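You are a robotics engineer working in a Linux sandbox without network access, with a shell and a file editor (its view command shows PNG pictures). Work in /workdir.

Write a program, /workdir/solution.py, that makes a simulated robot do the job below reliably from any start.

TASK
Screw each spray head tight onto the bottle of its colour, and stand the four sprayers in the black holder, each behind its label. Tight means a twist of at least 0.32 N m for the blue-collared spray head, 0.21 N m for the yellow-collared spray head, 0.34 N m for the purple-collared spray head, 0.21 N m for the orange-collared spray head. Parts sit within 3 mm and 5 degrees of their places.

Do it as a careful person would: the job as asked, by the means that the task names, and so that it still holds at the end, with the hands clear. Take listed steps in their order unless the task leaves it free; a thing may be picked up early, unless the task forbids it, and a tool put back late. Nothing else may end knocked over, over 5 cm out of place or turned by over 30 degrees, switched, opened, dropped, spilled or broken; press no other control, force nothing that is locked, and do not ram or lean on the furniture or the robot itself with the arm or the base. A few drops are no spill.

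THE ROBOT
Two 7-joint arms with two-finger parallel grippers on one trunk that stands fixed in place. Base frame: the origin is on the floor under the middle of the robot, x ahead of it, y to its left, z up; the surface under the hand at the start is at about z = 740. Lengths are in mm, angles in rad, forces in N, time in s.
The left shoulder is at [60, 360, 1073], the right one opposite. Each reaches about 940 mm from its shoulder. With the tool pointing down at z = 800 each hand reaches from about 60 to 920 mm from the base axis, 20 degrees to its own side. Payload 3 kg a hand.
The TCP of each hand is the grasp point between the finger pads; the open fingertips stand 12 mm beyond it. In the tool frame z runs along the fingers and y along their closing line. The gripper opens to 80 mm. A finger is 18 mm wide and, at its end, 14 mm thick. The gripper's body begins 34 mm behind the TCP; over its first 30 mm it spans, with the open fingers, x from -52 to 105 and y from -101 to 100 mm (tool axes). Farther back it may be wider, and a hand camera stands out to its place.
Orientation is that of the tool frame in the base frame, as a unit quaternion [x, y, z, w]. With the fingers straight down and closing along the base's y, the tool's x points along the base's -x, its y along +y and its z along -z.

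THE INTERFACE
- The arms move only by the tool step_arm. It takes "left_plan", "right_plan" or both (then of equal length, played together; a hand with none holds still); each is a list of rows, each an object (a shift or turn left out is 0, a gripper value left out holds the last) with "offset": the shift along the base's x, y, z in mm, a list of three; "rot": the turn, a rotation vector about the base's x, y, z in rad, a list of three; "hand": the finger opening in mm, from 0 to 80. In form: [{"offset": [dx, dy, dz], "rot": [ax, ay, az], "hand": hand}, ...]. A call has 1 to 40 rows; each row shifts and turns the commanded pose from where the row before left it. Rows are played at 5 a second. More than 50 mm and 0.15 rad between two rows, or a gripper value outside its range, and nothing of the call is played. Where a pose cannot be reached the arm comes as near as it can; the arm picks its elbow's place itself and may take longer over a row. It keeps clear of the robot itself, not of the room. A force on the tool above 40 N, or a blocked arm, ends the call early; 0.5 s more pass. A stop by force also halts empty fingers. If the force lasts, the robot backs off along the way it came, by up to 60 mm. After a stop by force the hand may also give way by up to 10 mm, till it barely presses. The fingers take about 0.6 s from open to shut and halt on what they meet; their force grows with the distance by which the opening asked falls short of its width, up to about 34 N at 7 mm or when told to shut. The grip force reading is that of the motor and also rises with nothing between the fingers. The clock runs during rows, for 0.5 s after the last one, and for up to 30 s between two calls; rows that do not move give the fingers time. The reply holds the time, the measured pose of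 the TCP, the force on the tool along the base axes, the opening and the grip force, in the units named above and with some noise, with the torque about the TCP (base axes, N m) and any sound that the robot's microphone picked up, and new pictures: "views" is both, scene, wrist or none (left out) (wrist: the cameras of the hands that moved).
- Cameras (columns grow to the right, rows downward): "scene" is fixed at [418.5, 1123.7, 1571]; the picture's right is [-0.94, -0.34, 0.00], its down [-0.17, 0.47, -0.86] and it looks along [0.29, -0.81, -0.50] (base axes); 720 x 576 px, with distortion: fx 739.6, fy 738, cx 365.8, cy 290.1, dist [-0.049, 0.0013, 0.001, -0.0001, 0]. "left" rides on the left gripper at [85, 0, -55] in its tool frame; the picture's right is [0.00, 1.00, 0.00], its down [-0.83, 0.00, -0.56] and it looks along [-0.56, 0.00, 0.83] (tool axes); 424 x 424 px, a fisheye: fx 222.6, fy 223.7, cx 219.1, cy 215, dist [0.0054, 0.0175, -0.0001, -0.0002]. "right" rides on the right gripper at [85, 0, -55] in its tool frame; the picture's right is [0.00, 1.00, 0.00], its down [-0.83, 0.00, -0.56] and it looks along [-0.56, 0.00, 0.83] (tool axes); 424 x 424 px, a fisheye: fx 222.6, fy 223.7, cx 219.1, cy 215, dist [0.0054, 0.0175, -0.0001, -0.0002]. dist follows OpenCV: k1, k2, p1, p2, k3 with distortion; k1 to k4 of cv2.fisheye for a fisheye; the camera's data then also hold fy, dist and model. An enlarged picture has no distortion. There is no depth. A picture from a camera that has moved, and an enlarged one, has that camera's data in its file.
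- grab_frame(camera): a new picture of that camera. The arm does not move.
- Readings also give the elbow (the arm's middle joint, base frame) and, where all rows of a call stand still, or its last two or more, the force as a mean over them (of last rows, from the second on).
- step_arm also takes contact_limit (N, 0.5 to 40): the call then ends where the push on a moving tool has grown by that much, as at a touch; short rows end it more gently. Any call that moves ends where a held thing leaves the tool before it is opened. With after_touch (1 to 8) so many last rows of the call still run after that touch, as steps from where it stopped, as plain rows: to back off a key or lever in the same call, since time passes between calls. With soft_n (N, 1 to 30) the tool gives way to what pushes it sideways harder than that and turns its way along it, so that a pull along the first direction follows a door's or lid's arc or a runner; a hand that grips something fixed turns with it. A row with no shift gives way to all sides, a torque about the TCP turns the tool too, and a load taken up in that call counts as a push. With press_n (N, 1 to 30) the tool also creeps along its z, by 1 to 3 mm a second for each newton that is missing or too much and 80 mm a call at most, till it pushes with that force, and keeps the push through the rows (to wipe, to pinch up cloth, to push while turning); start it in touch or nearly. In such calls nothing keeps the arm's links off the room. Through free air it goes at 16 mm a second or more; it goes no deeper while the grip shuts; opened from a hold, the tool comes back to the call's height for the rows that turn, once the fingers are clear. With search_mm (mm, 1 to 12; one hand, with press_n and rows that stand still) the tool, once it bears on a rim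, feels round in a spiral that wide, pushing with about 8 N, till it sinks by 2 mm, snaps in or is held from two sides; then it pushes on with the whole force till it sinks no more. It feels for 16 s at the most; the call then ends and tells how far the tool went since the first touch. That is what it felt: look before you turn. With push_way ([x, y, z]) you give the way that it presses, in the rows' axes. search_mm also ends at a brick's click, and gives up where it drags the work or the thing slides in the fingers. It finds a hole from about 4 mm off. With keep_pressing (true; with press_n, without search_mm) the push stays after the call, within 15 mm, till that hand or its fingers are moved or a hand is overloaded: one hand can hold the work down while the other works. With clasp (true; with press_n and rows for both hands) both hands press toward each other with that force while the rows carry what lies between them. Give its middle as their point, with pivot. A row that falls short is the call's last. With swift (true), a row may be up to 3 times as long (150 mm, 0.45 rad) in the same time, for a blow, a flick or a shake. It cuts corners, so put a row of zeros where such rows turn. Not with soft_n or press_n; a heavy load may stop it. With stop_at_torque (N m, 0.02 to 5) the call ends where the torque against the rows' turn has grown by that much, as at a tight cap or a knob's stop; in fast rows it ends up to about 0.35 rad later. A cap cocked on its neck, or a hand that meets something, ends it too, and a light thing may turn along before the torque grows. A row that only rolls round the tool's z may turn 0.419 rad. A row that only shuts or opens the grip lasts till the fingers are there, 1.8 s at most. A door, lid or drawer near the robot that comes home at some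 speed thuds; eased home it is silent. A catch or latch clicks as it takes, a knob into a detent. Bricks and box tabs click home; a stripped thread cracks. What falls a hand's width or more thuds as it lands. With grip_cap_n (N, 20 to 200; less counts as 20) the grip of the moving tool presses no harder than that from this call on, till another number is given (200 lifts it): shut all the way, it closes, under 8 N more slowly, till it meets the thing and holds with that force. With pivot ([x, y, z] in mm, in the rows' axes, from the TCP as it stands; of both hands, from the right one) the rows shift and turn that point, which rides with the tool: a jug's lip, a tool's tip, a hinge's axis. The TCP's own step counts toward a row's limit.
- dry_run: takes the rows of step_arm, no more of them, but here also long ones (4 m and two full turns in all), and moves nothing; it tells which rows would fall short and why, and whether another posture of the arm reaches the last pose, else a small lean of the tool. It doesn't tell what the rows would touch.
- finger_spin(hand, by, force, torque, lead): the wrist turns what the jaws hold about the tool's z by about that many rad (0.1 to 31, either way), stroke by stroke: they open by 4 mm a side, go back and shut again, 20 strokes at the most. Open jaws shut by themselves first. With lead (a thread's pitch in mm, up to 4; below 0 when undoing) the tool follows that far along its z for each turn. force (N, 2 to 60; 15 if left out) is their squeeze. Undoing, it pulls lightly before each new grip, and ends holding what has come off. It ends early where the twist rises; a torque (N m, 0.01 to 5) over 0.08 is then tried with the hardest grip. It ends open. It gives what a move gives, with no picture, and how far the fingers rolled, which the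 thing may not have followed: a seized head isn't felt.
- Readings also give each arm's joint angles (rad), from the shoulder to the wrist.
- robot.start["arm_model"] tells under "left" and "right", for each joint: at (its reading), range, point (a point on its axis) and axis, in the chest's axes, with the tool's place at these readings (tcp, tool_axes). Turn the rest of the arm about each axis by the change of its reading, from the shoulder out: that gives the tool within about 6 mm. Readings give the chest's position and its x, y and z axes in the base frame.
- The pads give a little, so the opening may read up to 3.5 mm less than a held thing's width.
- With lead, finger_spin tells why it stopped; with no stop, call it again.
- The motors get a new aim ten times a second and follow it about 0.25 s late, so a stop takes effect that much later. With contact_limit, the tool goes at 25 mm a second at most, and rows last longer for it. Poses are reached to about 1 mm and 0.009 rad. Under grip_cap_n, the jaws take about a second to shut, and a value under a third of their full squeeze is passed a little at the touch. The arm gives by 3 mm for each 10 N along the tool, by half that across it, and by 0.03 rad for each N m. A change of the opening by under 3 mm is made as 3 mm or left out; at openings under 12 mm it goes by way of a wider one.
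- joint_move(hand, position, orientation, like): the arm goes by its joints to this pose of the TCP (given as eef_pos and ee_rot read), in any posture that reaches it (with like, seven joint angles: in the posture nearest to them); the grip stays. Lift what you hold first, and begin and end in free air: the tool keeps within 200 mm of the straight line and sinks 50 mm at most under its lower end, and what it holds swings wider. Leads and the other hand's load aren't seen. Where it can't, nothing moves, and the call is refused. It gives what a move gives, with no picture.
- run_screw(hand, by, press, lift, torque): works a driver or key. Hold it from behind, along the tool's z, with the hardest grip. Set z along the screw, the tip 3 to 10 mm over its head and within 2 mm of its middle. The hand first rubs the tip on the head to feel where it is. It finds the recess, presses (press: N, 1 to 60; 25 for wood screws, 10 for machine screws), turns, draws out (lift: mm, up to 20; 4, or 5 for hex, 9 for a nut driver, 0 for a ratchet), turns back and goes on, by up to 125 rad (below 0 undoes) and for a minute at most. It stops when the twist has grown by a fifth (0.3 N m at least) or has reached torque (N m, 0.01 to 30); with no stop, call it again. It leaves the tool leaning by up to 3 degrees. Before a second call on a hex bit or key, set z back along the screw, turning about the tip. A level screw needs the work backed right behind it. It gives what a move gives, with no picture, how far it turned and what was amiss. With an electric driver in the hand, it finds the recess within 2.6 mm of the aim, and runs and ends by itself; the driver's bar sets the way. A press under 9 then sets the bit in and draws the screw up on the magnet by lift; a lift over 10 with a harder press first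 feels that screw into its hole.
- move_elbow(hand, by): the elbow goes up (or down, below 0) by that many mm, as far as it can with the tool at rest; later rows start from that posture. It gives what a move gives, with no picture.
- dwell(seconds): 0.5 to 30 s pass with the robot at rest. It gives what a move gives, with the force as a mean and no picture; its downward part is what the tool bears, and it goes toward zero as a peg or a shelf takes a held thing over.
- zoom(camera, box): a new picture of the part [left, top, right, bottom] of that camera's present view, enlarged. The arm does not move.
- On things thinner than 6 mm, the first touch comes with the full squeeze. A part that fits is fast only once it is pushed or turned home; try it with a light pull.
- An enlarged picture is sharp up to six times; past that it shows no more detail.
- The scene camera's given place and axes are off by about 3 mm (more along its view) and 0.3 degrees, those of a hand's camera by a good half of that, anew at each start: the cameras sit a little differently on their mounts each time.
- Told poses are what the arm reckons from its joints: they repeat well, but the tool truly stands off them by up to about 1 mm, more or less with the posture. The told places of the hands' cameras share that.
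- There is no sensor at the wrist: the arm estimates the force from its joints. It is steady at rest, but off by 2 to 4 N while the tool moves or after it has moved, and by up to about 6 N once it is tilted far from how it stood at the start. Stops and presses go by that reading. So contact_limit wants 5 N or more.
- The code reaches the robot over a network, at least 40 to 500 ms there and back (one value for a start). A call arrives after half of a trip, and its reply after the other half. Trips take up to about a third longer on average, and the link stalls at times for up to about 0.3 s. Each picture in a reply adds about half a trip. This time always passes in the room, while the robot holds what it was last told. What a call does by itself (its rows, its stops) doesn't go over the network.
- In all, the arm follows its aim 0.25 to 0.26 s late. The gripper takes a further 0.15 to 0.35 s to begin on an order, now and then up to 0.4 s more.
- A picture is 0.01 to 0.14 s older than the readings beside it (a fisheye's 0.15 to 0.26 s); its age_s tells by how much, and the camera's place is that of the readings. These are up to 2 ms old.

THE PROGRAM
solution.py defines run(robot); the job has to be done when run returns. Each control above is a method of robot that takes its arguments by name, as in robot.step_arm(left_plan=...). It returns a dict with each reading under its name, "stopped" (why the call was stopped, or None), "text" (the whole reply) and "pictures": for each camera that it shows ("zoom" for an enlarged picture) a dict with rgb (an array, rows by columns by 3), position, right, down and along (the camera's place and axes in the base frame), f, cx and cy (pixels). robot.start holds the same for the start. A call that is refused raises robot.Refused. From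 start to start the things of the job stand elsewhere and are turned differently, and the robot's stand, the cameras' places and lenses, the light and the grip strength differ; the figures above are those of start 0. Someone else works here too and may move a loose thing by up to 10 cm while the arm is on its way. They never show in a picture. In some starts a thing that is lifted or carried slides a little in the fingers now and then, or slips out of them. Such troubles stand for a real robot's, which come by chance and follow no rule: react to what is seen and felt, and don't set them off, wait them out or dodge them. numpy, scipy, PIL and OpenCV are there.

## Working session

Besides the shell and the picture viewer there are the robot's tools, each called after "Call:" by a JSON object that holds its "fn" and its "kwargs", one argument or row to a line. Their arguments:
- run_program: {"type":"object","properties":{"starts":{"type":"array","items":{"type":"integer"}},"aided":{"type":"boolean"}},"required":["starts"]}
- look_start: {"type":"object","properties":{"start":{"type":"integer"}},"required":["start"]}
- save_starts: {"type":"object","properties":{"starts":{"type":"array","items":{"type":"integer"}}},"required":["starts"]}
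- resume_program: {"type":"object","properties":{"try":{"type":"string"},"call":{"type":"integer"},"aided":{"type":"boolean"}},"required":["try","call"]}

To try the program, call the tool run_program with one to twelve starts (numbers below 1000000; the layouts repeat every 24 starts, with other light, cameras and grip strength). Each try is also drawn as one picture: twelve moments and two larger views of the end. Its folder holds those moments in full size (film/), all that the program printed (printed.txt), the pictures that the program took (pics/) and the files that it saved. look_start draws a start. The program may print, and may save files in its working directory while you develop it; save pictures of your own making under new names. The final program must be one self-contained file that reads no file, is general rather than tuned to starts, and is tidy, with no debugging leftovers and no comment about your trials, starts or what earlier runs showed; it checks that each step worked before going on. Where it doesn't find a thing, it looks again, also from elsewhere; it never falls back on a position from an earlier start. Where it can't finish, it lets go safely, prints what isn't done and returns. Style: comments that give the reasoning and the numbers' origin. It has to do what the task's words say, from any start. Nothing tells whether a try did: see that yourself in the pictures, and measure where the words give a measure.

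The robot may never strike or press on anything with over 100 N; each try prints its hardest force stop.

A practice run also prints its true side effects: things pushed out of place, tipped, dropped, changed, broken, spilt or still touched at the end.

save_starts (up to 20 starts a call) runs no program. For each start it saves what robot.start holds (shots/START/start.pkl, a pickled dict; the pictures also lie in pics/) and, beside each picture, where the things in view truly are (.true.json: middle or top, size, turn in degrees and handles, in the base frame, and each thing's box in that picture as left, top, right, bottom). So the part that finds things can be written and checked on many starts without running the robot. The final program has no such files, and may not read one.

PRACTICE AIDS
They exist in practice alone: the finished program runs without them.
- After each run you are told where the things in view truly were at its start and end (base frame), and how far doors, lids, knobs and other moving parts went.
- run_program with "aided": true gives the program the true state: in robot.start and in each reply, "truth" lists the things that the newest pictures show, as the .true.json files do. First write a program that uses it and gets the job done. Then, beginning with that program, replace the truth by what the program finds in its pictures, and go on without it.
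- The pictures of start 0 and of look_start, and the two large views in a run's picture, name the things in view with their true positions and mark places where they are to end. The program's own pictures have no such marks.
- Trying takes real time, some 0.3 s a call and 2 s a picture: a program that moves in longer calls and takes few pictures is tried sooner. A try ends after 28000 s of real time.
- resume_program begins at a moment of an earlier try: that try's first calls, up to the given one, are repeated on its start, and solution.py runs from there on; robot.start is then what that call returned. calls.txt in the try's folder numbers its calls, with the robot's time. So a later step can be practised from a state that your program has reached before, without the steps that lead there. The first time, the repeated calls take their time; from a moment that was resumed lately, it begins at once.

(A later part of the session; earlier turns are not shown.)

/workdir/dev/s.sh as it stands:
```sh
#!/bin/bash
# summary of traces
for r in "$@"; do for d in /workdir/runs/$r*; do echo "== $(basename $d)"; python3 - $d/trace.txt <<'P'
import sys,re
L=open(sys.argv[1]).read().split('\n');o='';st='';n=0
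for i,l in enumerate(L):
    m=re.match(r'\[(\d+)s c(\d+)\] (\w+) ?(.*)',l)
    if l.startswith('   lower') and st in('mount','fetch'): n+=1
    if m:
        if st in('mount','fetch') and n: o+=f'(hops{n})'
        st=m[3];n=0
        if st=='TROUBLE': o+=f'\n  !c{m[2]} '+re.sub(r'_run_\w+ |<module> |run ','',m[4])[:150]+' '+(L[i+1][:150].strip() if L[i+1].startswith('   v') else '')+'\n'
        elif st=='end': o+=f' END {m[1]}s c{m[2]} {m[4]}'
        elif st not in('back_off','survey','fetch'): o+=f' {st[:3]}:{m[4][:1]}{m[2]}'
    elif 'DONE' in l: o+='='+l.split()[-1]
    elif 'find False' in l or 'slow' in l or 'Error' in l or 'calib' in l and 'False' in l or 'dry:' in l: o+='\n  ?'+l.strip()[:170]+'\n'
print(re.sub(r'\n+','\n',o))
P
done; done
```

Call:
{"fn": "run_program", "kwargs": {
  "starts": [26,32,36,25,35,34,45,39,41,31],
  "aided": true
}}

```text
start 26: the program ran to its end; ended at 1128 s after 638 calls; force stops 0; side effects: none; picture: runs/027_start26/film.png
truly, at the start (base frame, mm): blue bottle middle [612.0, 102.0, 809.0], turned -108.0 degrees; yellow bottle middle [503.0, -117.0, 811.0], turned -83.0 degrees; purple bottle middle [835.0, 56.0, 809.0], turned -72.0 degrees; orange bottle middle [428.0, 51.0, 811.0], turned -95.0 degrees; blue-collared spray head middle [713.0, -485.0, 839.0], turned -90.0 degrees; yellow-collared spray head middle [503.0, -485.0, 839.0], turned -90.0 degrees; purple-collared spray head middle [574.0, -451.0, 766.0], turned 91.0 degrees; orange-collared spray head middle [643.0, -485.0, 839.0], turned -90.0 degrees; yellow trigger middle [503.0, -457.0, 885.0], turned to -0.0 degrees (shut 0.0, open 20.0); orange trigger middle [643.0, -457.0, 885.0], turned to -0.0 degrees (shut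 0.0, open 20.0); blue trigger middle [713.0, -457.0, 885.0], turned to -0.0 degrees (shut 0.0, open 20.0); purple trigger middle [620.0, -479.0, 760.0], turned to -0.0 degrees (shut 0.0, open 20.0)
truly, at the end (base frame, mm): blue bottle middle [665.0, -40.0, 813.0], turned -126.0 degrees; yellow bottle middle [669.0, -137.0, 815.0], turned 78.0 degrees; purple bottle middle [436.0, -65.0, 809.0], turned -122.0 degrees; orange bottle middle [669.0, -337.0, 815.0], turned -119.0 degrees; blue-collared spray head middle [682.0, -37.0, 843.0], turned -171.0 degrees; yellow-collared spray head middle [686.0, -137.0, 846.0], turned 179.0 degrees; purple-collared spray head middle [428.0, -51.0, 842.0], turned -60.0 degrees; orange-collared spray head middle [686.0, -337.0, 846.0], turned 179.0 degrees; purple trigger middle [413.0, -26.0, 889.0], turned to -0.0 degrees (shut 0.0, open 20.0); blue trigger middle [710.0, -33.0, 889.0], turned to -0.0 degrees (shut 0.0, open 20.0); yellow trigger middle [714.0, -138.0, 892.0], turned to -0.0 degrees (shut 0.0, open 20.0); orange trigger middle [714.0, -338.0, 892.0], turned to -0.0 degrees (shut 0.0, open 20.0); folded teal t-shirt middle [467.0, 428.0, 788.0], turned -90.0 degrees; folded teal t-shirt middle [466.0, 423.0, 769.0], turned -89.0 degrees; folded teal t-shirt middle [462.0, 428.0, 750.0], turned -91.0 degrees
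truly, parts that move: yellow trigger turns from 0 (shut) to 20 (open) degrees: -0 at the start, -0 to -0 on the way, -0 at the end; orange trigger turns from 0 (shut) to 20 (open) degrees: -0 at the start, -0 to -0 on the way, -0 at the end; blue trigger turns from 0 (shut) to 20 (open) degrees: -0 at the start, -0 to -0 on the way, -0 at the end; purple trigger turns from 0 (shut) to 20 (open) degrees: -0 at the start, -0 to -0 on the way, -0 at the end
Looking again: the yellow bottle is not where it was
Looking again: the right hand does not get to its place
Looking again: the right hand does not get to its place
Looking again: the right hand does not get to its place

start 32: the program ran to its end; ended at 1284 s after 709 calls; force stops 0; side effects: none; picture: runs/027_start32/film.png
truly, at the start (base frame, mm): blue bottle middle [715.0, 387.0, 809.0], turned -83.0 degrees; yellow bottle middle [611.0, 142.0, 811.0], turned 51.0 degrees; purple bottle middle [919.0, 300.0, 809.0], turned -45.0 degrees; orange bottle middle [582.0, 324.0, 811.0], turned 146.0 degrees; blue-collared spray head middle [853.0, -166.0, 766.0], turned -142.0 degrees; yellow-collared spray head middle [603.0, -185.0, 839.0], turned -90.0 degrees; purple-collared spray head middle [673.0, -185.0, 839.0], turned -90.0 degrees; orange-collared spray head middle [743.0, -185.0, 839.0], turned -90.0 degrees; yellow trigger middle [603.0, -157.0, 885.0], turned to -0.0 degrees (shut 0.0, open 20.0); purple trigger middle [673.0, -157.0, 885.0], turned to -0.0 degrees (shut 0.0, open 20.0); orange trigger middle [743.0, -157.0, 885.0], turned to -0.0 degrees (shut 0.0, open 20.0); lane divider middle [648.0, -475.0, 775.0], turned -90.0 degrees; blue trigger middle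 [848.0, -112.0, 760.0], turned to -0.0 degrees (shut 0.0, open 20.0)
truly, at the end (base frame, mm): blue bottle middle [768.0, 264.0, 813.0], turned -99.0 degrees; yellow bottle middle [767.0, 163.0, 815.0], turned 27.0 degrees; purple bottle middle [767.0, 63.0, 813.0], turned 156.0 degrees; orange bottle middle [768.0, -38.0, 815.0], turned 139.0 degrees; blue-collared spray head middle [785.0, 264.0, 843.0], turned -179.0 degrees; yellow-collared spray head middle [785.0, 163.0, 846.0], turned -180.0 degrees; purple-collared spray head middle [784.0, 63.0, 843.0], turned -180.0 degrees; orange-collared spray head middle [785.0, -38.0, 846.0], turned 179.0 degrees; blue trigger middle [814.0, 264.0, 889.0], turned to -0.0 degrees (shut 0.0, open 20.0); yellow trigger middle [813.0, 163.0, 892.0], turned to -0.0 degrees (shut 0.0, open 20.0); purple trigger middle [813.0, 63.0, 889.0], turned to -0.0 degrees (shut 0.0, open 20.0)
truly, parts that move: yellow trigger turns from 0 (shut) to 20 (open) degrees: -0 at the start, -0 to -0 on the way, -0 at the end; purple trigger turns from 0 (shut) to 20 (open) degrees: -0 at the start, -0 to -0 on the way, -0 at the end; orange trigger turns from 0 (shut) to 20 (open) degrees: -0 at the start, -0 to -0 on the way, -0 at the end; blue trigger turns from 0 (shut) to 20 (open) degrees: -0 at the start, -0 to -0 on the way, -0 at the end

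start 36: the program ran to its end; ended at 1507 s after 810 calls; force stops 0; side effects: none; picture: runs/027_start36/film.png
truly, at the start (base frame, mm): blue bottle middle [605.0, -6.0, 809.0], turned -176.0 degrees; yellow bottle middle [528.0, -214.0, 811.0], turned -109.0 degrees; purple bottle middle [836.0, -39.0, 809.0], turned -74.0 degrees; orange bottle middle [476.0, 8.0, 811.0], turned -94.0 degrees; blue-collared spray head middle [733.0, -580.0, 764.0], turned 147.0 degrees; yellow-collared spray head middle [503.0, -585.0, 839.0], turned -90.0 degrees; purple-collared spray head middle [573.0, -585.0, 839.0], turned -90.0 degrees; orange-collared spray head middle [643.0, -585.0, 839.0], turned -90.0 degrees; yellow trigger middle [503.0, -557.0, 885.0], turned to -0.0 degrees (shut 0.0, open 20.0); purple trigger middle [573.0, -557.0, 885.0], turned to -0.0 degrees (shut 0.0, open 20.0); orange trigger middle [643.0, -557.0, 885.0], turned to -0.0 degrees (shut 0.0, open 20.0)
truly, at the end (base frame, mm): blue bottle middle [669.0, -137.0, 813.0], turned 104.0 degrees; yellow bottle middle [669.0, -236.0, 815.0], turned 62.0 degrees; purple bottle middle [668.0, -339.0, 813.0], turned 32.0 degrees; orange bottle middle [668.0, -437.0, 815.0], turned 28.0 degrees; blue-collared spray head middle [686.0, -137.0, 843.0], turned 180.0 degrees; yellow-collared spray head middle [686.0, -236.0, 846.0], turned 180.0 degrees; purple-collared spray head middle [685.0, -339.0, 843.0], turned -179.0 degrees; orange-collared spray head middle [685.0, -438.0, 846.0], turned 178.0 degrees; orange trigger middle [713.0, -439.0, 892.0], turned to -0.0 degrees (shut 0.0, open 20.0); blue trigger middle [714.0, -137.0, 889.0], turned to -0.0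 degrees (shut 0.0, open 20.0); yellow trigger middle [714.0, -236.0, 892.0], turned to -0.0 degrees (shut 0.0, open 20.0); purple trigger middle [713.0, -338.0, 889.0], turned to -0.0 degrees (shut 0.0, open 20.0)
truly, parts that move: yellow trigger turns from 0 (shut) to 20 (open) degrees: -0 at the start, -0 to -0 on the way, -0 at the end; purple trigger turns from 0 (shut) to 20 (open) degrees: -0 at the start, -0 to -0 on the way, -0 at the end; orange trigger turns from 0 (shut) to 20 (open) degrees: -0 at the start, -0 to -0 on the way, -0 at the end; blue trigger turns from 0 (shut) to 20 (open) degrees: -0 at the start, -0 to -0 on the way, -0 at the end
Looking again: the right hand finds no way to [ 493. -461.  775.]

start 25: the program ran to its end; ended at 1121 s after 699 calls; force stops 0; side effects: none; picture: runs/027_start25/film.png
truly, at the start (base frame, mm): blue bottle middle [650.0, 69.0, 809.0], turned -92.0 degrees; yellow bottle middle [549.0, -109.0, 811.0], turned -110.0 degrees; purple bottle middle [845.0, -19.0, 809.0], turned -108.0 degrees; orange bottle middle [524.0, 35.0, 811.0], turned -85.0 degrees; blue-collared spray head middle [767.0, -468.0, 760.0], turned -65.0 degrees; yellow-collared spray head middle [553.0, -535.0, 839.0], turned -90.0 degrees; purple-collared spray head middle [623.0, -535.0, 839.0], turned -90.0 degrees; orange-collared spray head middle [693.0, -535.0, 839.0], turned -90.0 degrees; yellow trigger middle [553.0, -507.0, 885.0], turned to -0.0 degrees (shut 0.0, open 20.0); purple trigger middle [623.0, -507.0, 885.0], turned to -0.0 degrees (shut 0.0, open 20.0); orange trigger middle [693.0, -507.0, 885.0], turned to -0.0 degrees (shut 0.0, open 20.0)
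truly, at the end (base frame, mm): blue bottle middle [718.0, -88.0, 813.0], turned -173.0 degrees; yellow bottle middle [719.0, -187.0, 815.0], turned -127.0 degrees; purple bottle middle [719.0, -288.0, 813.0], turned 129.0 degrees; orange bottle middle [719.0, -388.0, 815.0], turned -114.0 degrees; blue-collared spray head middle [735.0, -88.0, 843.0], turned 180.0 degrees; yellow-collared spray head middle [737.0, -187.0, 846.0], turned -180.0 degrees; purple-collared spray head middle [736.0, -289.0, 843.0], turned 179.0 degrees; orange-collared spray head middle [736.0, -388.0, 846.0], turned 180.0 degrees; orange trigger middle [764.0, -388.0, 892.0], turned to -0.0 degrees (shut 0.0, open 20.0); blue trigger middle [763.0, -88.0, 889.0], turned to -0.0 degrees (shut 0.0, open 20.0); yellow trigger middle [765.0, -187.0, 892.0], turned to -0.0 degrees (shut 0.0, open 20.0); purple trigger middle [764.0, -289.0, 889.0], turned to -0.0 degrees (shut 0.0, open 20.0)
truly, parts that move: yellow trigger turns from 0 (shut) to 20 (open) degrees: -0 at the start, -0 to -0 on the way, -0 at the end; purple trigger turns from 0 (shut) to 20 (open) degrees: -0 at the start, -0 to -0 on the way, -0 at the end; orange trigger turns from 0 (shut) to 20 (open) degrees: -0 at the start, -0 to -0 on the way, -0 at the end; blue trigger turns from 0 (shut) to 20 (open) degrees: -0 at the start, -0 to -0 on the way, -0 at the end

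start 35: the program ran to its end; ended at 1089 s after 672 calls; force stops 0; side effects: none; picture: runs/027_start35/film.png
truly, at the start (base frame, mm): blue bottle middle [708.0, 310.0, 809.0], turned -88.0 degrees; yellow bottle middle [592.0, 108.0, 811.0], turned 147.0 degrees; purple bottle middle [864.0, 323.0, 809.0], turned -93.0 degrees; orange bottle middle [580.0, 240.0, 811.0], turned -148.0 degrees; blue-collared spray head middle [813.0, -285.0, 839.0], turned -90.0 degrees; yellow-collared spray head middle [594.0, -229.0, 761.0], turned 61.0 degrees; purple-collared spray head middle [673.0, -285.0, 839.0], turned -90.0 degrees; orange-collared spray head middle [743.0, -285.0, 839.0], turned -90.0 degrees; purple trigger middle [673.0, -257.0, 885.0], turned to -0.0 degrees (shut 0.0, open 20.0); orange trigger middle [743.0, -257.0, 885.0], turned to -0.0 degrees (shut 0.0, open 20.0); blue trigger middle [813.0, -257.0, 885.0], turned to -0.0 degrees (shut 0.0, open 20.0); yellow trigger middle [621.0, -276.0, 756.0], turned to -0.0 degrees (shut 0.0, open 20.0); lane divider middle [648.0, -575.0, 775.0], turned -90.0 degrees
truly, at the end (base frame, mm): blue bottle middle [768.0, 163.0, 813.0], turned -140.0 degrees; yellow bottle middle [768.0, 64.0, 815.0], turned -143.0 degrees; purple bottle middle [767.0, -36.0, 813.0], turned -125.0 degrees; orange bottle middle [769.0, -137.0, 815.0], turned -172.0 degrees; blue-collared spray head middle [785.0, 163.0, 843.0], turned 179.0 degrees; yellow-collared spray head middle [785.0, 64.0, 846.0], turned -179.0 degrees; purple-collared spray head middle [784.0, -36.0, 843.0], turned -179.0 degrees; orange-collared spray head middle [786.0, -137.0, 846.0], turned -180.0 degrees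; orange trigger middle [814.0, -137.0, 892.0], turned to -0.0 degrees (shut 0.0, open 20.0); blue trigger middle [813.0, 163.0, 889.0], turned to -0.0 degrees (shut 0.0, open 20.0); yellow trigger middle [814.0, 64.0, 892.0], turned to -0.0 degrees (shut 0.0, open 20.0); purple trigger middle [812.0, -35.0, 889.0], turned to -0.0 degrees (shut 0.0, open 20.0)
truly, parts that move: purple trigger turns from 0 (shut) to 20 (open) degrees: -0 at the start, -0 to -0 on the way, -0 at the end; orange trigger turns from 0 (shut) to 20 (open) degrees: -0 at the start, -0 to -0 on the way, -0 at the end; blue trigger turns from 0 (shut) to 20 (open) degrees: -0 at the start, -0 to -0 on the way, -0 at the end; yellow trigger turns from 0 (shut) to 20 (open) degrees: -0 at the start, -0 to -0 on the way, -0 at the end

start 34: the program ran to its end; ended at 1056 s after 635 calls; force stops 0; side effects: none; picture: runs/027_start34/film.png
truly, at the start (base frame, mm): blue bottle middle [715.0, 301.0, 809.0], turned 3.0 degrees; yellow bottle middle [590.0, 85.0, 811.0], turned 177.0 degrees; purple bottle middle [941.0, 257.0, 809.0], turned -58.0 degrees; orange bottle middle [542.0, 234.0, 811.0], turned -94.0 degrees; blue-collared spray head middle [813.0, -285.0, 839.0], turned -90.0 degrees; yellow-collared spray head middle [617.0, -216.0, 764.0], turned -75.0 degrees; purple-collared spray head middle [673.0, -285.0, 839.0], turned -90.0 degrees; orange-collared spray head middle [743.0, -285.0, 839.0], turned -90.0 degrees; purple trigger middle [673.0, -257.0, 885.0], turned to -0.0 degrees (shut 0.0, open 20.0); orange trigger middle [743.0, -257.0, 885.0], turned to -0.0 degrees (shut 0.0, open 20.0); blue trigger middle [813.0, -257.0,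 885.0], turned to -0.0 degrees (shut 0.0, open 20.0); yellow trigger middle [565.0, -200.0, 755.0], turned to -0.0 degrees (shut 0.0, open 20.0)
truly, at the end (base frame, mm): blue bottle middle [768.0, 164.0, 813.0], turned -31.0 degrees; yellow bottle middle [769.0, 62.0, 815.0], turned -91.0 degrees; purple bottle middle [768.0, -37.0, 813.0], turned -176.0 degrees; orange bottle middle [769.0, -138.0, 815.0], turned -115.0 degrees; blue-collared spray head middle [785.0, 164.0, 843.0], turned -180.0 degrees; yellow-collared spray head middle [786.0, 62.0, 846.0], turned -180.0 degrees; purple-collared spray head middle [785.0, -37.0, 843.0], turned -179.0 degrees; orange-collared spray head middle [786.0, -138.0, 846.0], turned 180.0 degrees; orange trigger middle [815.0, -138.0, 892.0], turned to -0.0 degrees (shut 0.0, open 20.0); blue trigger middle [813.0, 164.0, 889.0], turned to -0.0 degrees (shut 0.0, open 20.0); yellow trigger middle [814.0, 62.0, 892.0], turned to -0.0 degrees (shut 0.0, open 20.0); purple trigger middle [814.0, -37.0, 889.0], turned to -0.0 degrees (shut 0.0, open 20.0)
truly, parts that move: purple trigger turns from 0 (shut) to 20 (open) degrees: -0 at the start, -0 to -0 on the way, -0 at the end; orange trigger turns from 0 (shut) to 20 (open) degrees: -0 at the start, -0 to -0 on the way, -0 at the end; blue trigger turns from 0 (shut) to 20 (open) degrees: -0 at the start, -0 to -0 on the way, -0 at the end; yellow trigger turns from 0 (shut) to 20 (open) degrees: -0 at the start, -0 to -0 on the way, -0 at the end

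start 45: the program ran to its end; ended at 1112 s after 660 calls; force stops 0; side effects: none; picture: runs/027_start45/film.png
truly, at the start (base frame, mm): blue bottle middle [706.0, 297.0, 809.0], turned -87.0 degrees; yellow bottle middle [548.0, 164.0, 811.0], turned -119.0 degrees; purple bottle middle [904.0, 252.0, 809.0], turned -89.0 degrees; orange bottle middle [543.0, 298.0, 811.0], turned -64.0 degrees; blue-collared spray head middle [813.0, -285.0, 839.0], turned -90.0 degrees; yellow-collared spray head middle [571.0, -266.0, 771.0], turned 17.0 degrees; purple-collared spray head middle [673.0, -285.0, 839.0], turned -90.0 degrees; orange-collared spray head middle [743.0, -285.0, 839.0], turned -90.0 degrees; purple trigger middle [673.0, -257.0, 885.0], turned to -0.0 degrees (shut 0.0, open 20.0); orange trigger middle [743.0, -257.0, 885.0], turned to -0.0 degrees (shut 0.0, open 20.0); blue trigger middle [813.0, -257.0, 885.0], turned to -0.0 degrees (shut 0.0, open 20.0); yellow trigger middle [558.0, -317.0, 757.0], turned to -0.0 degrees (shut 0.0, open 20.0); lane divider middle [648.0, -575.0, 775.0], turned -90.0 degrees
truly, at the end (base frame, mm): blue bottle middle [768.0, 163.0, 813.0], turned -120.0 degrees; yellow bottle middle [769.0, 62.0, 815.0], turned -31.0 degrees; purple bottle middle [769.0, -36.0, 813.0], turned -175.0 degrees; orange bottle middle [769.0, -137.0, 815.0], turned -116.0 degrees; blue-collared spray head middle [785.0, 163.0, 843.0], turned 180.0 degrees; yellow-collared spray head middle [786.0, 62.0, 846.0], turned -180.0 degrees; purple-collared spray head middle [786.0, -36.0, 843.0], turned -180.0 degrees; orange-collared spray head middle [787.0, -138.0, 846.0], turned 179.0 degrees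; orange trigger middle [815.0, -138.0, 892.0], turned to -0.0 degrees (shut 0.0, open 20.0); blue trigger middle [813.0, 163.0, 889.0], turned to -0.0 degrees (shut 0.0, open 20.0); yellow trigger middle [814.0, 62.0, 892.0], turned to -0.0 degrees (shut 0.0, open 20.0); purple trigger middle [814.0, -36.0, 889.0], turned to -0.0 degrees (shut 0.0, open 20.0)
truly, parts that move: purple trigger turns from 0 (shut) to 20 (open) degrees: -0 at the start, -0 to -0 on the way, -0 at the end; orange trigger turns from 0 (shut) to 20 (open) degrees: -0 at the start, -0 to -0 on the way, -0 at the end; blue trigger turns from 0 (shut) to 20 (open) degrees: -0 at the start, -0 to -0 on the way, -0 at the end; yellow trigger turns from 0 (shut) to 20 (open) degrees: -0 at the start, -0 to -0 on the way, -0 at the end

start 39: the program ran to its end; ended at 1048 s after 554 calls; force stops 0; side effects: none; picture: runs/027_start39/film.png
truly, at the start (base frame, mm): blue bottle middle [700.0, 297.0, 809.0], turned -90.0 degrees; yellow bottle middle [633.0, 68.0, 811.0], turned -86.0 degrees; purple bottle middle [932.0, 145.0, 809.0], turned -16.0 degrees; orange bottle middle [573.0, 300.0, 811.0], turned -117.0 degrees; blue-collared spray head middle [813.0, -285.0, 839.0], turned -90.0 degrees; yellow-collared spray head middle [603.0, -285.0, 839.0], turned -90.0 degrees; purple-collared spray head middle [673.0, -285.0, 839.0], turned -90.0 degrees; orange-collared spray head middle [743.0, -285.0, 839.0], turned -90.0 degrees; yellow trigger middle [603.0, -257.0, 885.0], turned to -0.0 degrees (shut 0.0, open 20.0); purple trigger middle [673.0, -257.0, 885.0], turned to -0.0 degrees (shut 0.0, open 20.0); orange trigger middle [743.0, -257.0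, 885.0], turned to -0.0 degrees (shut 0.0, open 20.0); blue trigger middle [813.0, -257.0, 885.0], turned to -0.0 degrees (shut 0.0, open 20.0); lane divider middle [648.0, -575.0, 775.0], turned -90.0 degrees
truly, at the end (base frame, mm): blue bottle middle [768.0, 163.0, 813.0], turned -132.0 degrees; yellow bottle middle [768.0, 63.0, 815.0], turned -88.0 degrees; purple bottle middle [767.0, -38.0, 813.0], turned -64.0 degrees; orange bottle middle [583.0, 279.0, 811.0], turned -107.0 degrees; blue-collared spray head middle [785.0, 163.0, 843.0], turned -180.0 degrees; yellow-collared spray head middle [785.0, 63.0, 846.0], turned -179.0 degrees; purple-collared spray head middle [784.0, -38.0, 843.0], turned -179.0 degrees; orange-collared spray head middle [743.0, -285.0, 839.0], turned -90.0 degrees; blue trigger middle [813.0, 163.0, 889.0], turned to -0.0 degrees (shut 0.0, open 20.0); yellow trigger middle [813.0, 64.0, 892.0], turned to -0.0 degrees (shut 0.0, open 20.0); folded teal t-shirt middle [567.0, 628.0, 788.0], turned -90.0 degrees; folded teal t-shirt middle [566.0, 623.0, 769.0], turned -89.0 degrees; purple trigger middle [812.0, -37.0, 889.0], turned to -0.0 degrees (shut 0.0, open 20.0); folded teal t-shirt middle [562.0, 628.0, 750.0], turned -91.0 degrees
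truly, parts that move: yellow trigger turns from 0 (shut) to 20 (open) degrees: -0 at the start, -0 to -0 on the way, -0 at the end; purple trigger turns from 0 (shut) to 20 (open) degrees: -0 at the start, -0 to -0 on the way, -0 at the end; orange trigger turns from 0 (shut) to 20 (open) degrees: -0 at the start, -0 to -0 on the way, -0 at the end; blue trigger turns from 0 (shut) to 20 (open) degrees: -0 at the start, -0 to -0 on the way, -0 at the end
Looking again: the right hand missed the orange bottle
Looking again: the right hand missed the orange bottle
Looking again: the right hand missed the orange bottle
Looking again: the right hand does not get to its place

start 41: the program ran to its end; ended at 1152 s after 621 calls; force stops 0; side effects: none; picture: runs/027_start41/film.png
truly, at the start (base frame, mm): blue bottle middle [706.0, 341.0, 809.0], turned -89.0 degrees; yellow bottle middle [568.0, 78.0, 811.0], turned 39.0 degrees; purple bottle middle [933.0, 265.0, 809.0], turned -64.0 degrees; orange bottle middle [547.0, 309.0, 811.0], turned 159.0 degrees; blue-collared spray head middle [813.0, -235.0, 839.0], turned -90.0 degrees; yellow-collared spray head middle [603.0, -235.0, 839.0], turned -90.0 degrees; purple-collared spray head middle [673.0, -235.0, 839.0], turned -90.0 degrees; orange-collared spray head middle [743.0, -235.0, 839.0], turned -90.0 degrees; purple trigger middle [673.0, -207.0, 885.0], turned to -0.0 degrees (shut 0.0, open 20.0); yellow trigger middle [603.0, -207.0, 885.0], turned to -0.0 degrees (shut 0.0, open 20.0); orange trigger middle [743.0, -207.0, 885.0], turned to -0.0 degrees (shut 0.0, open 20.0); blue trigger middle [813.0, -207.0, 885.0], turned to -0.0 degrees (shut 0.0, open 20.0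)
truly, at the end (base frame, mm): blue bottle middle [769.0, 211.0, 813.0], turned -132.0 degrees; yellow bottle middle [768.0, 112.0, 815.0], turned 40.0 degrees; purple bottle middle [767.0, 13.0, 813.0], turned 159.0 degrees; orange bottle middle [767.0, -88.0, 815.0], turned 132.0 degrees; blue-collared spray head middle [786.0, 212.0, 843.0], turned -173.0 degrees; yellow-collared spray head middle [785.0, 113.0, 846.0], turned -179.0 degrees; purple-collared spray head middle [785.0, 13.0, 843.0], turned -180.0 degrees; orange-collared spray head middle [784.0, -88.0, 846.0], turned -180.0 degrees; orange trigger middle [813.0, -88.0, 892.0], turned to -0.0 degrees (shut 0.0, open 20.0); blue trigger middle [814.0, 216.0, 889.0], turned to -0.0 degrees (shut 0.0, open 20.0); yellow trigger middle [813.0, 113.0, 892.0], turned to -0.0 degrees (shut 0.0, open 20.0); purple trigger middle [813.0, 14.0, 889.0], turned to -0.0 degrees (shut 0.0, open 20.0)
truly, parts that move: purple trigger turns from 0 (shut) to 20 (open) degrees: -0 at the start, -0 to -0 on the way, -0 at the end; yellow trigger turns from 0 (shut) to 20 (open) degrees: -0 at the start, -0 to -0 on the way, -0 at the end; orange trigger turns from 0 (shut) to 20 (open) degrees: -0 at the start, -0 to -0 on the way, -0 at the end; blue trigger turns from 0 (shut) to 20 (open) degrees: -0 at the start, -0 to -0 on the way, -0 at the end
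Looking again: the purple bottle is not where it was

start 31: the program ran to its end; ended at 973 s after 603 calls; force stops 0; side effects: none; picture: runs/027_start31/film.png
truly, at the start (base frame, mm): blue bottle middle [714.0, 259.0, 809.0], turned -88.0 degrees; yellow bottle middle [535.0, -8.0, 811.0], turned -104.0 degrees; purple bottle middle [929.0, 132.0, 809.0], turned -170.0 degrees; orange bottle middle [595.0, 159.0, 811.0], turned -125.0 degrees; blue-collared spray head middle [813.0, -335.0, 839.0], turned -90.0 degrees; yellow-collared spray head middle [603.0, -335.0, 839.0], turned -90.0 degrees; purple-collared spray head middle [673.0, -335.0, 839.0], turned -90.0 degrees; orange-collared spray head middle [743.0, -335.0, 839.0], turned -90.0 degrees; yellow trigger middle [603.0, -307.0, 885.0], turned to -0.0 degrees (shut 0.0, open 20.0); purple trigger middle [673.0, -307.0, 885.0], turned to -0.0 degrees (shut 0.0, open 20.0); orange trigger middle [743.0, -307.0, 885.0], turned to -0.0 degrees (shut 0.0, open 20.0); blue trigger middle [813.0, -307.0, 885.0], turned to -0.0 degrees (shut 0.0, open 20.0); folded teal t-shirt middle [568.0, 578.0, 788.0], turned -90.0 degrees; folded teal t-shirt middle [567.0, 573.0, 769.0], turned -89.0 degrees; folded teal t-shirt middle [562.0, 577.0, 750.0], turned -91.0 degrees
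truly, at the end (base frame, mm): blue bottle middle [768.0, 112.0, 813.0], turned -118.0 degrees; yellow bottle middle [769.0, 13.0, 815.0], turned -110.0 degrees; purple bottle middle [769.0, -88.0, 813.0], turned 102.0 degrees; orange bottle middle [768.0, -187.0, 815.0], turned -145.0 degrees; blue-collared spray head middle [785.0, 112.0, 843.0], turned 180.0 degrees; yellow-collared spray head middle [786.0, 13.0, 846.0], turned -179.0 degrees; purple-collared spray head middle [786.0, -88.0, 843.0], turned 180.0 degrees; orange-collared spray head middle [785.0, -187.0, 846.0], turned 179.0 degrees; orange trigger middle [813.0, -188.0, 892.0], turned to -0.0 degrees (shut 0.0, open 20.0); blue trigger middle [814.0, 112.0, 889.0], turned to -0.0 degrees (shut 0.0, open 20.0); yellow trigger middle [814.0, 13.0, 892.0], turned to -0.0 degrees (shut 0.0, open 20.0); purple trigger middle [814.0, -88.0, 889.0], turned to -0.0 degrees (shut 0.0, open 20.0)
truly, parts that move: yellow trigger turns from 0 (shut) to 20 (open) degrees: -0 at the start, -0 to -0 on the way, -0 at the end; purple trigger turns from 0 (shut) to 20 (open) degrees: -0 at the start, -0 to -0 on the way, -0 at the end; orange trigger turns from 0 (shut) to 20 (open) degrees: -0 at the start, -0 to -0 on the way, -0 at the end; blue trigger turns from 0 (shut) to 20 (open) degrees: -0 at the start, -0 to -0 on the way, -0 at the end
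```

```bash
cd /workdir; dev/s.sh 027 2>&1 | cut -c1-300 | grep -v "slow plan"
```

```text
== 027_start25

 tra:b32 mou:b53 tra:b53 scr:b121 she:b181=0.41 tra:y212 mou:y231(hops1) scr:y259 she:y332=1.47 tra:o369 mou:o388(hops2) scr:o420 she:o491=0.71 tra:p530 mou:p552(hops1) scr:p579 she:p631=2.52 she:p658=2.73 she:p677=0.78 END 1121s c699 real 1191s cpu 66s
== 027_start26
 tra:y32
  !c41 the yellow bottle is not where it was < transfer take close_in measure v9 c41 l yellow bottle (501.6,-116.9,-0.2) a-72 l0.0 q0.02 eb[40.6,-53.9,0.1] y-83 t0
 tra:y54 mou:y73(hops1) scr:y101 she:y166=1.68 she:y199=0.68
 tra:b227 mou:b247(hops1) scr:b275 she:b333=1.96 she:b364=1.27
 tra:o392 mou:o410(hops2) scr:o442 tra:p498 she:o520=1.75 she:o547=1.45 tra:p573 mou:p594(hops1)
  !c626 the right hand does not get to its place < make mount release move 
  !c630 the right hand does not get to its place < back_off let_go release move 
  !c634 the right hand does not get to its place < back_off let_go release move 
  !c638 the right hand does not get to its place < back_off let_go release move 
 END 1128s c638 real 1171s cpu 82s
== 027_start31
 tra:y35 mou:y55(hops1) scr:y82 she:y136=1.17 tra:o174 mou:o192(hops1) scr:o218 she:o274=0.92 tra:p309 mou:p331(hops1) scr:p358 she:p413=1.07 tra:b451 mou:b470(hops3) scr:b507 she:b561=0.63 END 972s c603 real 1036s cpu 53s
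== 027_start32
 tra:y32 mou:y50(hops1) scr:y76 she:y157=0.75
 tra:p196 mou:p215(hops2) scr:p247 she:p322=1.93 she:p352=0.86
 tra:o375 mou:o394(hops3) scr:o434 tra:b490 she:o512=2.04 she:o541=0.65 tra:b569 mou:b588(hops1) scr:b616 she:b674=0.71 END 1283s c709 real 1352s cpu 109s
== 027_start34

 tra:y32 mou:y51 tra:y51 scr:y99 she:y167=1.00 tra:o207 mou:o225(hops1) scr:o251 she:o306=1.00 tra:b340 mou:b360(hops2) scr:b393 she:b449=0.77 tra:p487 mou:p510(hops2) scr:p544 she:p596=0.59 END 1056s c635 real 1117s cpu 60s
== 027_start35

 tra:y35 mou:y53 tra:y53 scr:y116 she:y200=0.92 tra:o239 mou:o260(hops1) scr:o286 she:o336=1.85 she:o365=0.99 tra:b391 mou:b412(hops2) scr:b443 she:b495=0.68 tra:p533 mou:p554(hops1) scr:p578 she:p633=1.22 END 1088s c672 real 1141s cpu 69s
== 027_start36

  ?v5 c26 find False blue head None q0.39
  ?v9 c51 find False blue head None q0.08
 tra:y64 mou:y82(hops1) scr:y110 she:y171=1.57 she:y201=1.40 tra:b233 mou:b252 tra:b252
  !c265 the right hand finds no way to [ 493. -461.  775.] < mount fetch transfer set_down travel 
 mou:b276 tra:b276 scr:b329 she:b395=1.17 tra:o434 mou:o454(hops1) scr:o482 she:o546=2.38 she:o578=1.97 she:o599=1.40 tra:p619 mou:p639(hops3) scr:p679 she:p742=1.84 she:p770=1.55 she:p786=1.24 END 1506s c810 real 1532s cpu 106s
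== 027_start39
 tra:y40 mou:y58(hops2) scr:y90 she:y143=0.45 tra:o186
  !c195 the right hand missed the orange bottle < transfer take close_in 
 tra:o204
  !c214 the right hand missed the orange bottle < transfer take close_in 
 tra:o223
  !c233 the right hand missed the orange bottle < transfer take close_in 
 tra:p242 mou:p262(hops1) scr:p293 she:p347=1.44 tra:b388 mou:b408(hops2) scr:b439 she:b496=0.89 tra:o536
  !c546 the right hand does not get to its place < transfer take close_in move 
  ?dry: right hand would fall short: row 2, 3, 4, 5, 6, 7, 8, 9, 10, 11, 12, 13, 14, 15, 16, 17, 18, 19, 20 (row 2: joint 4 at its end (1 is at the shoulder); short by 26.0 
  ?dry: right hand would fall short: row 2, 3, 4, 5, 6, 7, 8, 9, 10, 11, 12, 13, 14, 15, 16, 17, 18, 19, 20 (row 2: joint 4 at its end (1 is at the shoulder); short by 26.0 
  ?dry: right hand would fall short: row 2, 3, 4, 5, 6, 7, 8, 9, 10, 11, 12, 13, 14, 15, 16, 17, 18, 19, 20 (row 2: joint 4 at its end (1 is at the shoulder); short by 26.0 
  ?dry: right hand would fall short: row 2, 3, 4, 5, 6, 8, 9, 10, 11, 12, 13, 14, 15, 16, 17, 18, 19, 20, 21, 22, 23, 24, 25, 26, 27, 28, 29 (row 2: joint 4 at its end (1 is
  ?dry: right hand would fall short: row 1, 2, 3, 4, 5, 6 (row 1: joint 4 at its end (1 is at the shoulder); short by 18.0 mm and 0.0 rad; another posture of the arm reaches
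  ?dry: right hand would fall short: row 1, 2, 3, 4, 5, 6, 8, 9, 10, 11, 12, 13, 14, 15, 16, 17, 18, 19, 20, 21, 22, 23, 24, 25, 26, 27, 28, 29 (row 1: joint 4 at its end (1
  !c554 the right hand finds no way to [ 608. -219. 1106.] < survey look_out watch travel 
 END 1044s c554 real 1053s cpu 66s
== 027_start41
 mou:y32(hops2) scr:y64 she:y119=0.73 tra:o159 mou:o177(hops1) scr:o202 she:o256=0.90 tra:p299
  !c308 the purple bottle is not where it was < transfer take close_in measure v37 c308 l purple bottle (930.3,263.0,-0.1) a-19 l0.0 q0.09 eb[-20.7,-82.0,0.6] y-64 t0
 tra:b321 mou:b340(hops1) scr:b364 she:b420=2.02 she:b453=1.29 tra:p479 mou:p499(hops1) scr:p526 she:p581=1.01 END 1150s c621 real 1203s cpu 52s
== 027_start45

 tra:y32 mou:y52 tra:y52
  ?slow travel 16s
 scr:y102 she:y175=1.74 she:y206=1.11 tra:o231 mou:o250(hops1) scr:o276 she:o327=1.38 tra:b363 mou:b384(hops3) scr:b419 she:b473=0.86 tra:p509 mou:p529(hops3) scr:p567 she:p620=1.06 END 1111s c660 real 1194s cpu 79s
```

```bash
cd /workdir && grep -n "" runs/027_start39/trace.txt | sed -n '/c186\] transfer/,/c214\]/p' | cut -c1-260; grep -A8 "c536\] transfer" runs/027_start39/trace.txt | cut -c1-260; echo; sed -n '/c333\] shelve/,$p' runs/027_start26/trace.txt | grep -v " tw " | cut -c1-215 | head -90
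```

```text
64:[324s c186] transfer orange bottle
65:   v25 c192 r orange bottle (572.9,300.7,1.0) a103 l9.7 q0.71 eb[-12.0,-1.1,0.2] y-117 t0
66:[348s c195] TROUBLE the right hand missed the orange bottle < <module> run run transfer take close_in
67:[348s c195] back_off
68:[353s c197] survey
69:[362s c204] transfer orange bottle
70:   v26 c210 r orange bottle (574.1,294.7,0.8) a102 l7.6 q0.76 eb[-9.2,-0.6,0.4] y-114 t0
71:[388s c214] TROUBLE the right hand missed the orange bottle < <module> run run transfer take close_in
[1013s c536] transfer orange bottle
   v59 c543 r orange bottle (583.1,282.6,1.6) a100 l0.8 q0.96 eb[0.3,2.7,1.9] y-107 t0
      | right hand out of reach, approached as far as the arm can: row 3 (row 3: the arm is stretched; short by 12.0 mm and 0.052 rad)
      | right hand out of reach, approached as far as the arm can: row 1 (row 1: the arm is stretched; short by 13.0 mm and 0.052 rad)
      | right hand out of reach, approached as far as the arm can: row 1 (row 1: the arm is stretched; short by 12.0 mm and 0.052 rad)
[1040s c546] TROUBLE the right hand does not get to its place < run run transfer take close_in move
[1040s c546] back_off
[1044s c548] survey
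      dry: right hand would fall short: row 2, 3, 4, 5, 6, 7, 8, 9, 10, 11, 12, 13, 14, 15, 16, 17, 18, 19, 20 (row 2: joint 4 at its end (1 is at the shoulder); short by 26.0 mm and 0.209 rad; another posture of the arm reaches the last pos

[599s c333] shelve blue sprayer
   unwind r [518.9,-413.6,408.6] w39.7 F[1.4,0.9,0.9] [0.5, -0.4, -0.7, 2.2, 0.1, 1.2, -1.5] [-0.3, -0.3, 0.0, 2.2, 0.4, 1.3, -1.7]
   v40 c340 l blue sprayer (505.8,-128.3,-0.1) a-88 l0.0 q0.96 eb[-0.2,0.8,0.7] y137 t0 eh[0.3,1.1,0.4] y92 t0
   grip blue sprayer l [505.2,-127.9,179.7] w14.4 F[0.3,-1.4,0.9] tilt 0 [1.0, 0.5, -0.2, 1.8, 0.1, 0.9, -0.8]
   v41 c348 l blue sprayer (557.7,-39.7,11.2) a-0 l0.2 q0.98 eb[-0.3,0.5,-0.1] y-135 t0 eh[-0.6,-0.5,0.7] y-180 t0 | holder (667.9,-187.0,-0.9) a0 l0.1 q0.91
   v42 c352 l blue sprayer (668.3,-38.6,44.6) a-0 l0.4 q0.96 eb[0.5,-0.3,-0.6] y-135 t0 eh[0.3,-0.2,0.0] y-180 t0 | holder (670.9,-186.9,-1.0) a1 l0.1 q0.90
   v43 c356 l blue sprayer (668.0,-36.5,5.7) a1 l0.1 q0.97 eb[-1.1,-0.6,-0.6] y-134 t1 eh[-1.4,-0.2,-0.8] y-179 t1 | holder (666.7,-187.5,-1.0) a-0 l0.1 q0.88
   lower True l [666.2,-38.4,183.7] w14.4 F[-0.1,-1.2,1.4] (665.7,-38.5,2.6) a-0 l0.4
   v44 c364 l blue sprayer (670.7,-38.8,3.9) a-0 l0.0 q0.89 eb[2.7,0.2,0.6] y-135 t0 eh[2.4,0.0,0.4] y180 t0 | holder (670.6,-187.2,-1.0) a0 l0.1 q0.91
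   DONE blue sprayer off 1.96
[647s c364] shelve blue sprayer
   unwind l [540.7,254.0,405.3] w40.5 F[-1.6,-1.2,1.5] [0.9, -0.4, -0.7, 2.3, -0.0, 1.0, -0.9] [0.1, -0.3, -0.0, 2.3, 0.3, 1.0, -1.2]
   v45 c370 r blue sprayer (667.0,-39.7,4.0) a-0 l0.0 q0.94 eb[-1.0,-0.7,0.8] y-135 t0 eh[-1.3,-0.8,0.5] y180 t0
   grip blue sprayer r [667.6,-39.7,183.5] w14.4 F[1.0,0.7,-0.7] tilt 0 [0.1, 0.6, 0.4, 1.6, -0.3, 0.9, 0.7]
   v46 c377 r blue sprayer (670.1,-37.4,6.2) a-0 l0.3 q0.97 eb[-0.5,-0.4,-1.0] y-135 t0 eh[-0.7,-0.5,-0.4] y179 t0 | holder (667.4,-187.9,-1.0) a0 l0.1 q0.83
   lower True r [666.7,-37.6,183.4] w14.4 F[0.7,2.0,-0.2] (665.6,-38.2,2.9) a-0 l0.5
   v47 c385 r blue sprayer (668.0,-37.6,3.8) a0 l0.0 q0.97 eb[1.0,-0.6,0.6] y-135 t0 eh[0.7,-0.6,0.3] y179 t0 | holder (669.3,-188.3,-0.9) a0 l0.1 q0.88
   DONE blue sprayer off 1.27
[680s c385] back_off
[680s c385] survey
      slow plan_next 9s
[690s c392] transfer orange bottle
   v48 c398 l orange bottle (428.6,52.1,0.1) a174 l0.0 q0.96 eb[0.6,1.1,0.3] y-95 t0
   grip orange bottle l [429.0,52.2,140.1] w25.6 F[-2.0,0.0,2.2] tilt 0 [0.3, 0.1, 0.4, 2.5, -0.1, 0.5, -1.1]
   v49 c405 l orange bottle (434.0,-67.9,10.9) a150 l1.4 q0.97 eb[-0.6,0.5,-0.8] y-118 t0
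   lower True l [436.0,-67.6,140.7] w25.6 F[-1.7,-1.7,2.5] (434.7,-69.7,-0.6) a150 l0.3
   v50 c410 l orange bottle (434.7,-69.1,0.1) a149 l0.0 q0.97 eb[0.7,0.9,0.3] y-118 t0
[732s c410] mount orange
[732s c410] fetch orange head orange bottle
   v51 c416 r orange head (643.3,-502.6,127.3) a90 l0.4 q0.89 eh[0.5,-1.0,0.3] y-90 t0
   grip orange head r [642.9,-502.1,179.3] w14.1 F[2.3,0.2,0.1] tilt 0 [-0.0, 0.4, -0.2, 2.0, 0.1, 0.8, -1.9]
   v52 c427 r orange head (428.1,-69.2,286.7) a1 l0.5 q0.96 eh[-2.5,-1.1,2.5] y-180 t0 | orange bottle (431.6,-71.5,-0.1) a150 l0.0 q0.97 eb[-2.4,-1.5,0.2] y-118 t0
   v53 c432 r orange head (432.0,-71.2,149.9) a-0 l0.3 q0.95 eh[-2.2,-1.2,1.0] y180 t1 | orange bottle (432.2,-70.8,-0.0) a147 l0.0 q0.98 eb[-1.8,-0.8,0.2] y-118 t0
   lower True r [434.0,-70.9,193.2] w14.4 F[1.4,0.0,0.4] (432.7,-71.3,142.1) a-0 l0.4
   v54 c438 r orange head (433.0,-71.2,142.3) a-0 l0.4 q0.96 eh[-2.3,-0.5,1.3] y-180 t1 | orange bottle (432.3,-70.8,0.0) a147 l0.0 q0.98 eb[-1.6,-0.8,0.3] y-118 t0
   lower True r [433.8,-70.6,186.1] w14.4 F[0.3,1.0,0.2] (432.6,-70.3,135.2) a0 l0.3
[787s c442] screw orange sprayer
   press 13 r [434.8,-70.2,184.7] w14.4 F[3.4,0.4,17.1]  eb[-0.5,0.8,-1.1] y-120 t0 eh[-1.2,1.1,0.2] y110 t0
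   v55 c449 r orange sprayer (435.4,-71.6,-0.0) a-70 l0.0 q0.95 eb[0.4,-1.6,0.2] y-120 t0 eh[1.0,-1.3,0.7] y110 t0
   grip orange sprayer r [435.0,-71.7,185.4] w14.4 F[0.1,1.7,1.5] tilt 0 [0.5, 0.0, 0.2, 2.5, 0.0, 0.7, -1.3]
   press 26 r [438.6,-69.2,184.0] w14.4 F[1.8,2.9,19.8]  eb[-1.1,0.9,-1.2] y-133 t0 eh[-1.1,0.5,1.3] y-70 t1
   v56 c460 r orange sprayer (440.4,-71.8,0.0) a110 l0.0 q0.96 eb[0.4,-1.8,0.3] y-133 t0 eh[0.7,-2.1,0.8] y-70 t0
   grip orange sprayer r [440.0,-71.9,183.6] w14.4 F[1.8,1.0,0.5] tilt 0 [0.6, 0.0, 0.0, 2.5, -0.0, 0.6, -1.3]
   press 23 r [443.2,-69.7,182.4] w14.4 F[1.6,1.0,16.4]  eb[-1.5,1.4,-0.9] y-177 t0 eh[-1.9,1.5,0.6] y140 t0
   v57 c472 r orange sprayer (445.6,-71.7,0.0) a-40 l0.0 q0.96 eb[0.6,-0.7,0.3] y-177 t0 eh[0.3,-0.5,0.5] y140 t0
   grip orange sprayer r [445.3,-72.0,183.0] w14.4 F[1.5,1.3,-0.2] tilt 0 [0.7, 0.0, -0.1, 2.5, 0.0, 0.6, -1.8]
   v58 c479 l orange sprayer (444.3,-69.7,-1.3) a-40 l0.3 q0.98 eb[-0.7,0.9,-1.0] y-178 t0 eh[-0.9,1.0,-0.8] y140 t0
   grip orange sprayer l [445.4,-70.8,94.8] w54.0 F[-1.1,-0.3,1.9] tilt 68 [0.4, 0.5, 0.2, 2.2, 1.8, 1.0, -2.7]
[899s c498] transfer purple head
   v59 c506 r purple head (601.9,-434.4,19.1) a-90 l100.8 q0.97 eh[0.4,0.6,0.1] y91 t101
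   grip purple head r [630.0,-420.9,19.9] w59.1 F[0.4,0.4,-0.7] tilt 6 [0.3, 0.7, -0.3, 2.1, 0.2, 0.4, 1.4]
   v60 c512 r purple head (601.6,-434.0,19.4) a-90 l100.8 q0.85 eh[0.0,1.1,0.6] y91 t101
   v61 c515 r purple head (494.6,-278.8,29.9) a-45 l100.0 q0.92 eh[-0.9,0.8,0.7] y136 t100
   lower True r [506.0,-249.1,21.7] w59.1 F[2.8,0.8,-0.8] (495.3,-278.8,19.5) a-45 l99.7
   v62 c520 r purple head (495.4,-278.1,20.5) a-45 l101.6 q0.95 eh[-1.1,1.6,1.8] y136 t101
[942s c520] shelve orange sprayer
   v63 c526 r orange sprayer (446.6,-68.4,0.1) a-65 l0.0 q0.96 eb[-1.4,0.6,0.3] y176 t0 eh[-1.3,0.5,0.6] y115 t0
   grip orange sprayer r [446.9,-68.7,182.6] w14.4 F[0.2,0.6,0.6] tilt 15 [0.6, 0.0, 0.0, 2.5, 0.4, 0.6, 1.4]
   v64 c535 r orange sprayer (669.7,-337.0,45.1) a0 l0.7 q0.99 eb[-0.7,-0.6,0.3] y-119 t0 eh[-0.8,-0.7,0.4] y-180 t0 | holder (668.1,-188.9,-0.9) a-0 l0.1 q0.86
   v65 c539 r orange sprayer (670.8,-338.2,6.1) a0 l0.5 q0.96 eb[1.4,-0.5,-0.7] y-119 t1 eh[0.8,-0.6,-0.3] y179 t1 | holder (669.2,-188.4,-1.0) a0 l0.1 q0.92
   lower True r [666.4,-337.8,187.0] w14.4 F[-0.2,-0.5,1.7] (670.0,-338.9,3.9) a0 l0.3
   v66 c547 r orange sprayer (668.2,-340.1,3.9) a-0 l0.0 q0.97 eb[-0.8,-1.1,0.2] y-119 t0 eh[-1.1,-1.2,0.4] y179 t0 | holder (667.4,-188.9,-0.9) a-0 l0.1 q0.84
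   DONE orange sprayer off 1.75
[980s c547] shelve orange sprayer
   v67 c552 r orange sprayer (667.2,-339.9,4.0) a-1 l0.0 q0.95 eb[-1.8,-0.9,0.3] y-119 t0 eh[-2.1,-1.2,0.5] y179 t0
   grip orange sprayer r [667.6,-339.7,186.9] w14.4 F[1.0,0.4,1.1] tilt 0 [0.2, 0.4, -0.2, 2.0, 0.1, 0.8, -0.0]
   v68 c558 r orange sprayer (667.2,-338.7,6.1) a-0 l0.3 q0.98 eb[-0.4,0.1,-0.6] y-119 t0 eh[-1.5,-0.1,-0.5] y179 t0 | holder (667.2,-188.2,-0.8) a-0 l0.1 q0.91
   lower True r [667.2,-337.4,186.9] w14.4 F[2.0,0.2,-0.1] (666.9,-337.5,2.9) a-0 l0.3
   v69 c566 r orange sprayer (670.0,-337.7,3.8) a-0 l0.0 q0.97 eb[1.0,-0.7,0.1] y-119 t0 eh[0.7,-0.8,0.3] y179 t0 | holder (670.0,-188.6,-0.8) a-0 l0.1 q0.89
   DONE orange sprayer off 1.45
[1004s c566] back_off
[1004s c566] survey
[1013s c573] transfer purple bottle
   unwind r [528.8,-350.9,411.1] w40.5 F[1.4,-0.8,1.4] [0.5, -0.4, -0.6, 2.3, 0.2, 1.1, -1.4] [-0.1, -0.3, 0.0, 2.3, 0.4, 1.2, -1.6]
   v70 c580 l purple bottle (834.7,56.3,-0.1) a-10 l0.0 q0.96 eb[-0.3,0.3,0.6] y-72 t0
   grip purple bottle l [834.5,56.7,136.4] w26.2 F[0.4,-0.6,1.2] tilt 20 [0.2, 1.0, 0.2, 1.1, -0.4, 0.7, 0.4]
   v71 c589 l purple bottle (435.8,-68.0,11.6) a-60 l0.4 q0.93 eb[0.3,-0.1,-0.6] y-122 t0
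   lower True l [435.6,-66.1,136.8] w26.2 F[-0.2,-1.0,0.5] (436.3,-67.5,-0.3) a-60 l0.1
   v72 c594 l purple bottle (435.7,-66.3,-0.1) a-59 l0.0 q0.95 eb[-0.3,0.7,0.6] y-122 t0
[1056s c594] mount purple
[1056s c594] fetch purple head purple bottle
   v73 c600 r purple head (496.0,-279.3,19.7) a-45 l101.6 q0.98 eh[-0.4,0.4,1.0] y136 t101
   grip purple head r [498.2,-278.0,22.8] w32.5 F[1.3,0.2,1.0] tilt 12 [-0.1, 0.5, 0.3, 2.4, -0.5, 0.5, -0.2]
   v74 c606 r purple head (496.3,-279.4,19.2) a-45 l101.4 q0.94 eh[-1.5,0.4,-0.2] y136 t101
   v75 c613 r purple head (437.6,-70.0,282.9) a121 l1.2 q0.96 eh[-0.4,-0.3,0.2] y-59 t2 | purple bottle (435.9,-65.4,-0.0) a-57 l0.0 q0.97 eb[-0.1,1.6,0.7] y-122 t0
   v76 c618 r purple head (435.9,-64.2,147.8) a121 l0.2 q0.96 eh[0.4,0.2,-0.1] y-60 t1 | purple bottle (436.6,-66.7,-0.1) a-60 l0.0 q0.94 eb[0.6,0.3,0.7] y-122 t0
   lower True r [439.1,-64.8,132.0] w32.5 F[0.5,-0.9,0.5] (436.0,-66.3,130.9) a120 l0.2
      | right hand out of reach, approached as far as the arm can: row 2 (row 2: the arm is stretched; short by 3.0 mm and 0.0 rad)
      | right hand out of reach, approached as far as the arm can: row 1 (row 1: the arm is stretched; short by 16.0 mm and 0.0 rad)
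      | right hand out of reach, approached as far as the arm can: row 1 (row 1: the arm is stretched; short by 17.0 mm and 0.0 rad)
```

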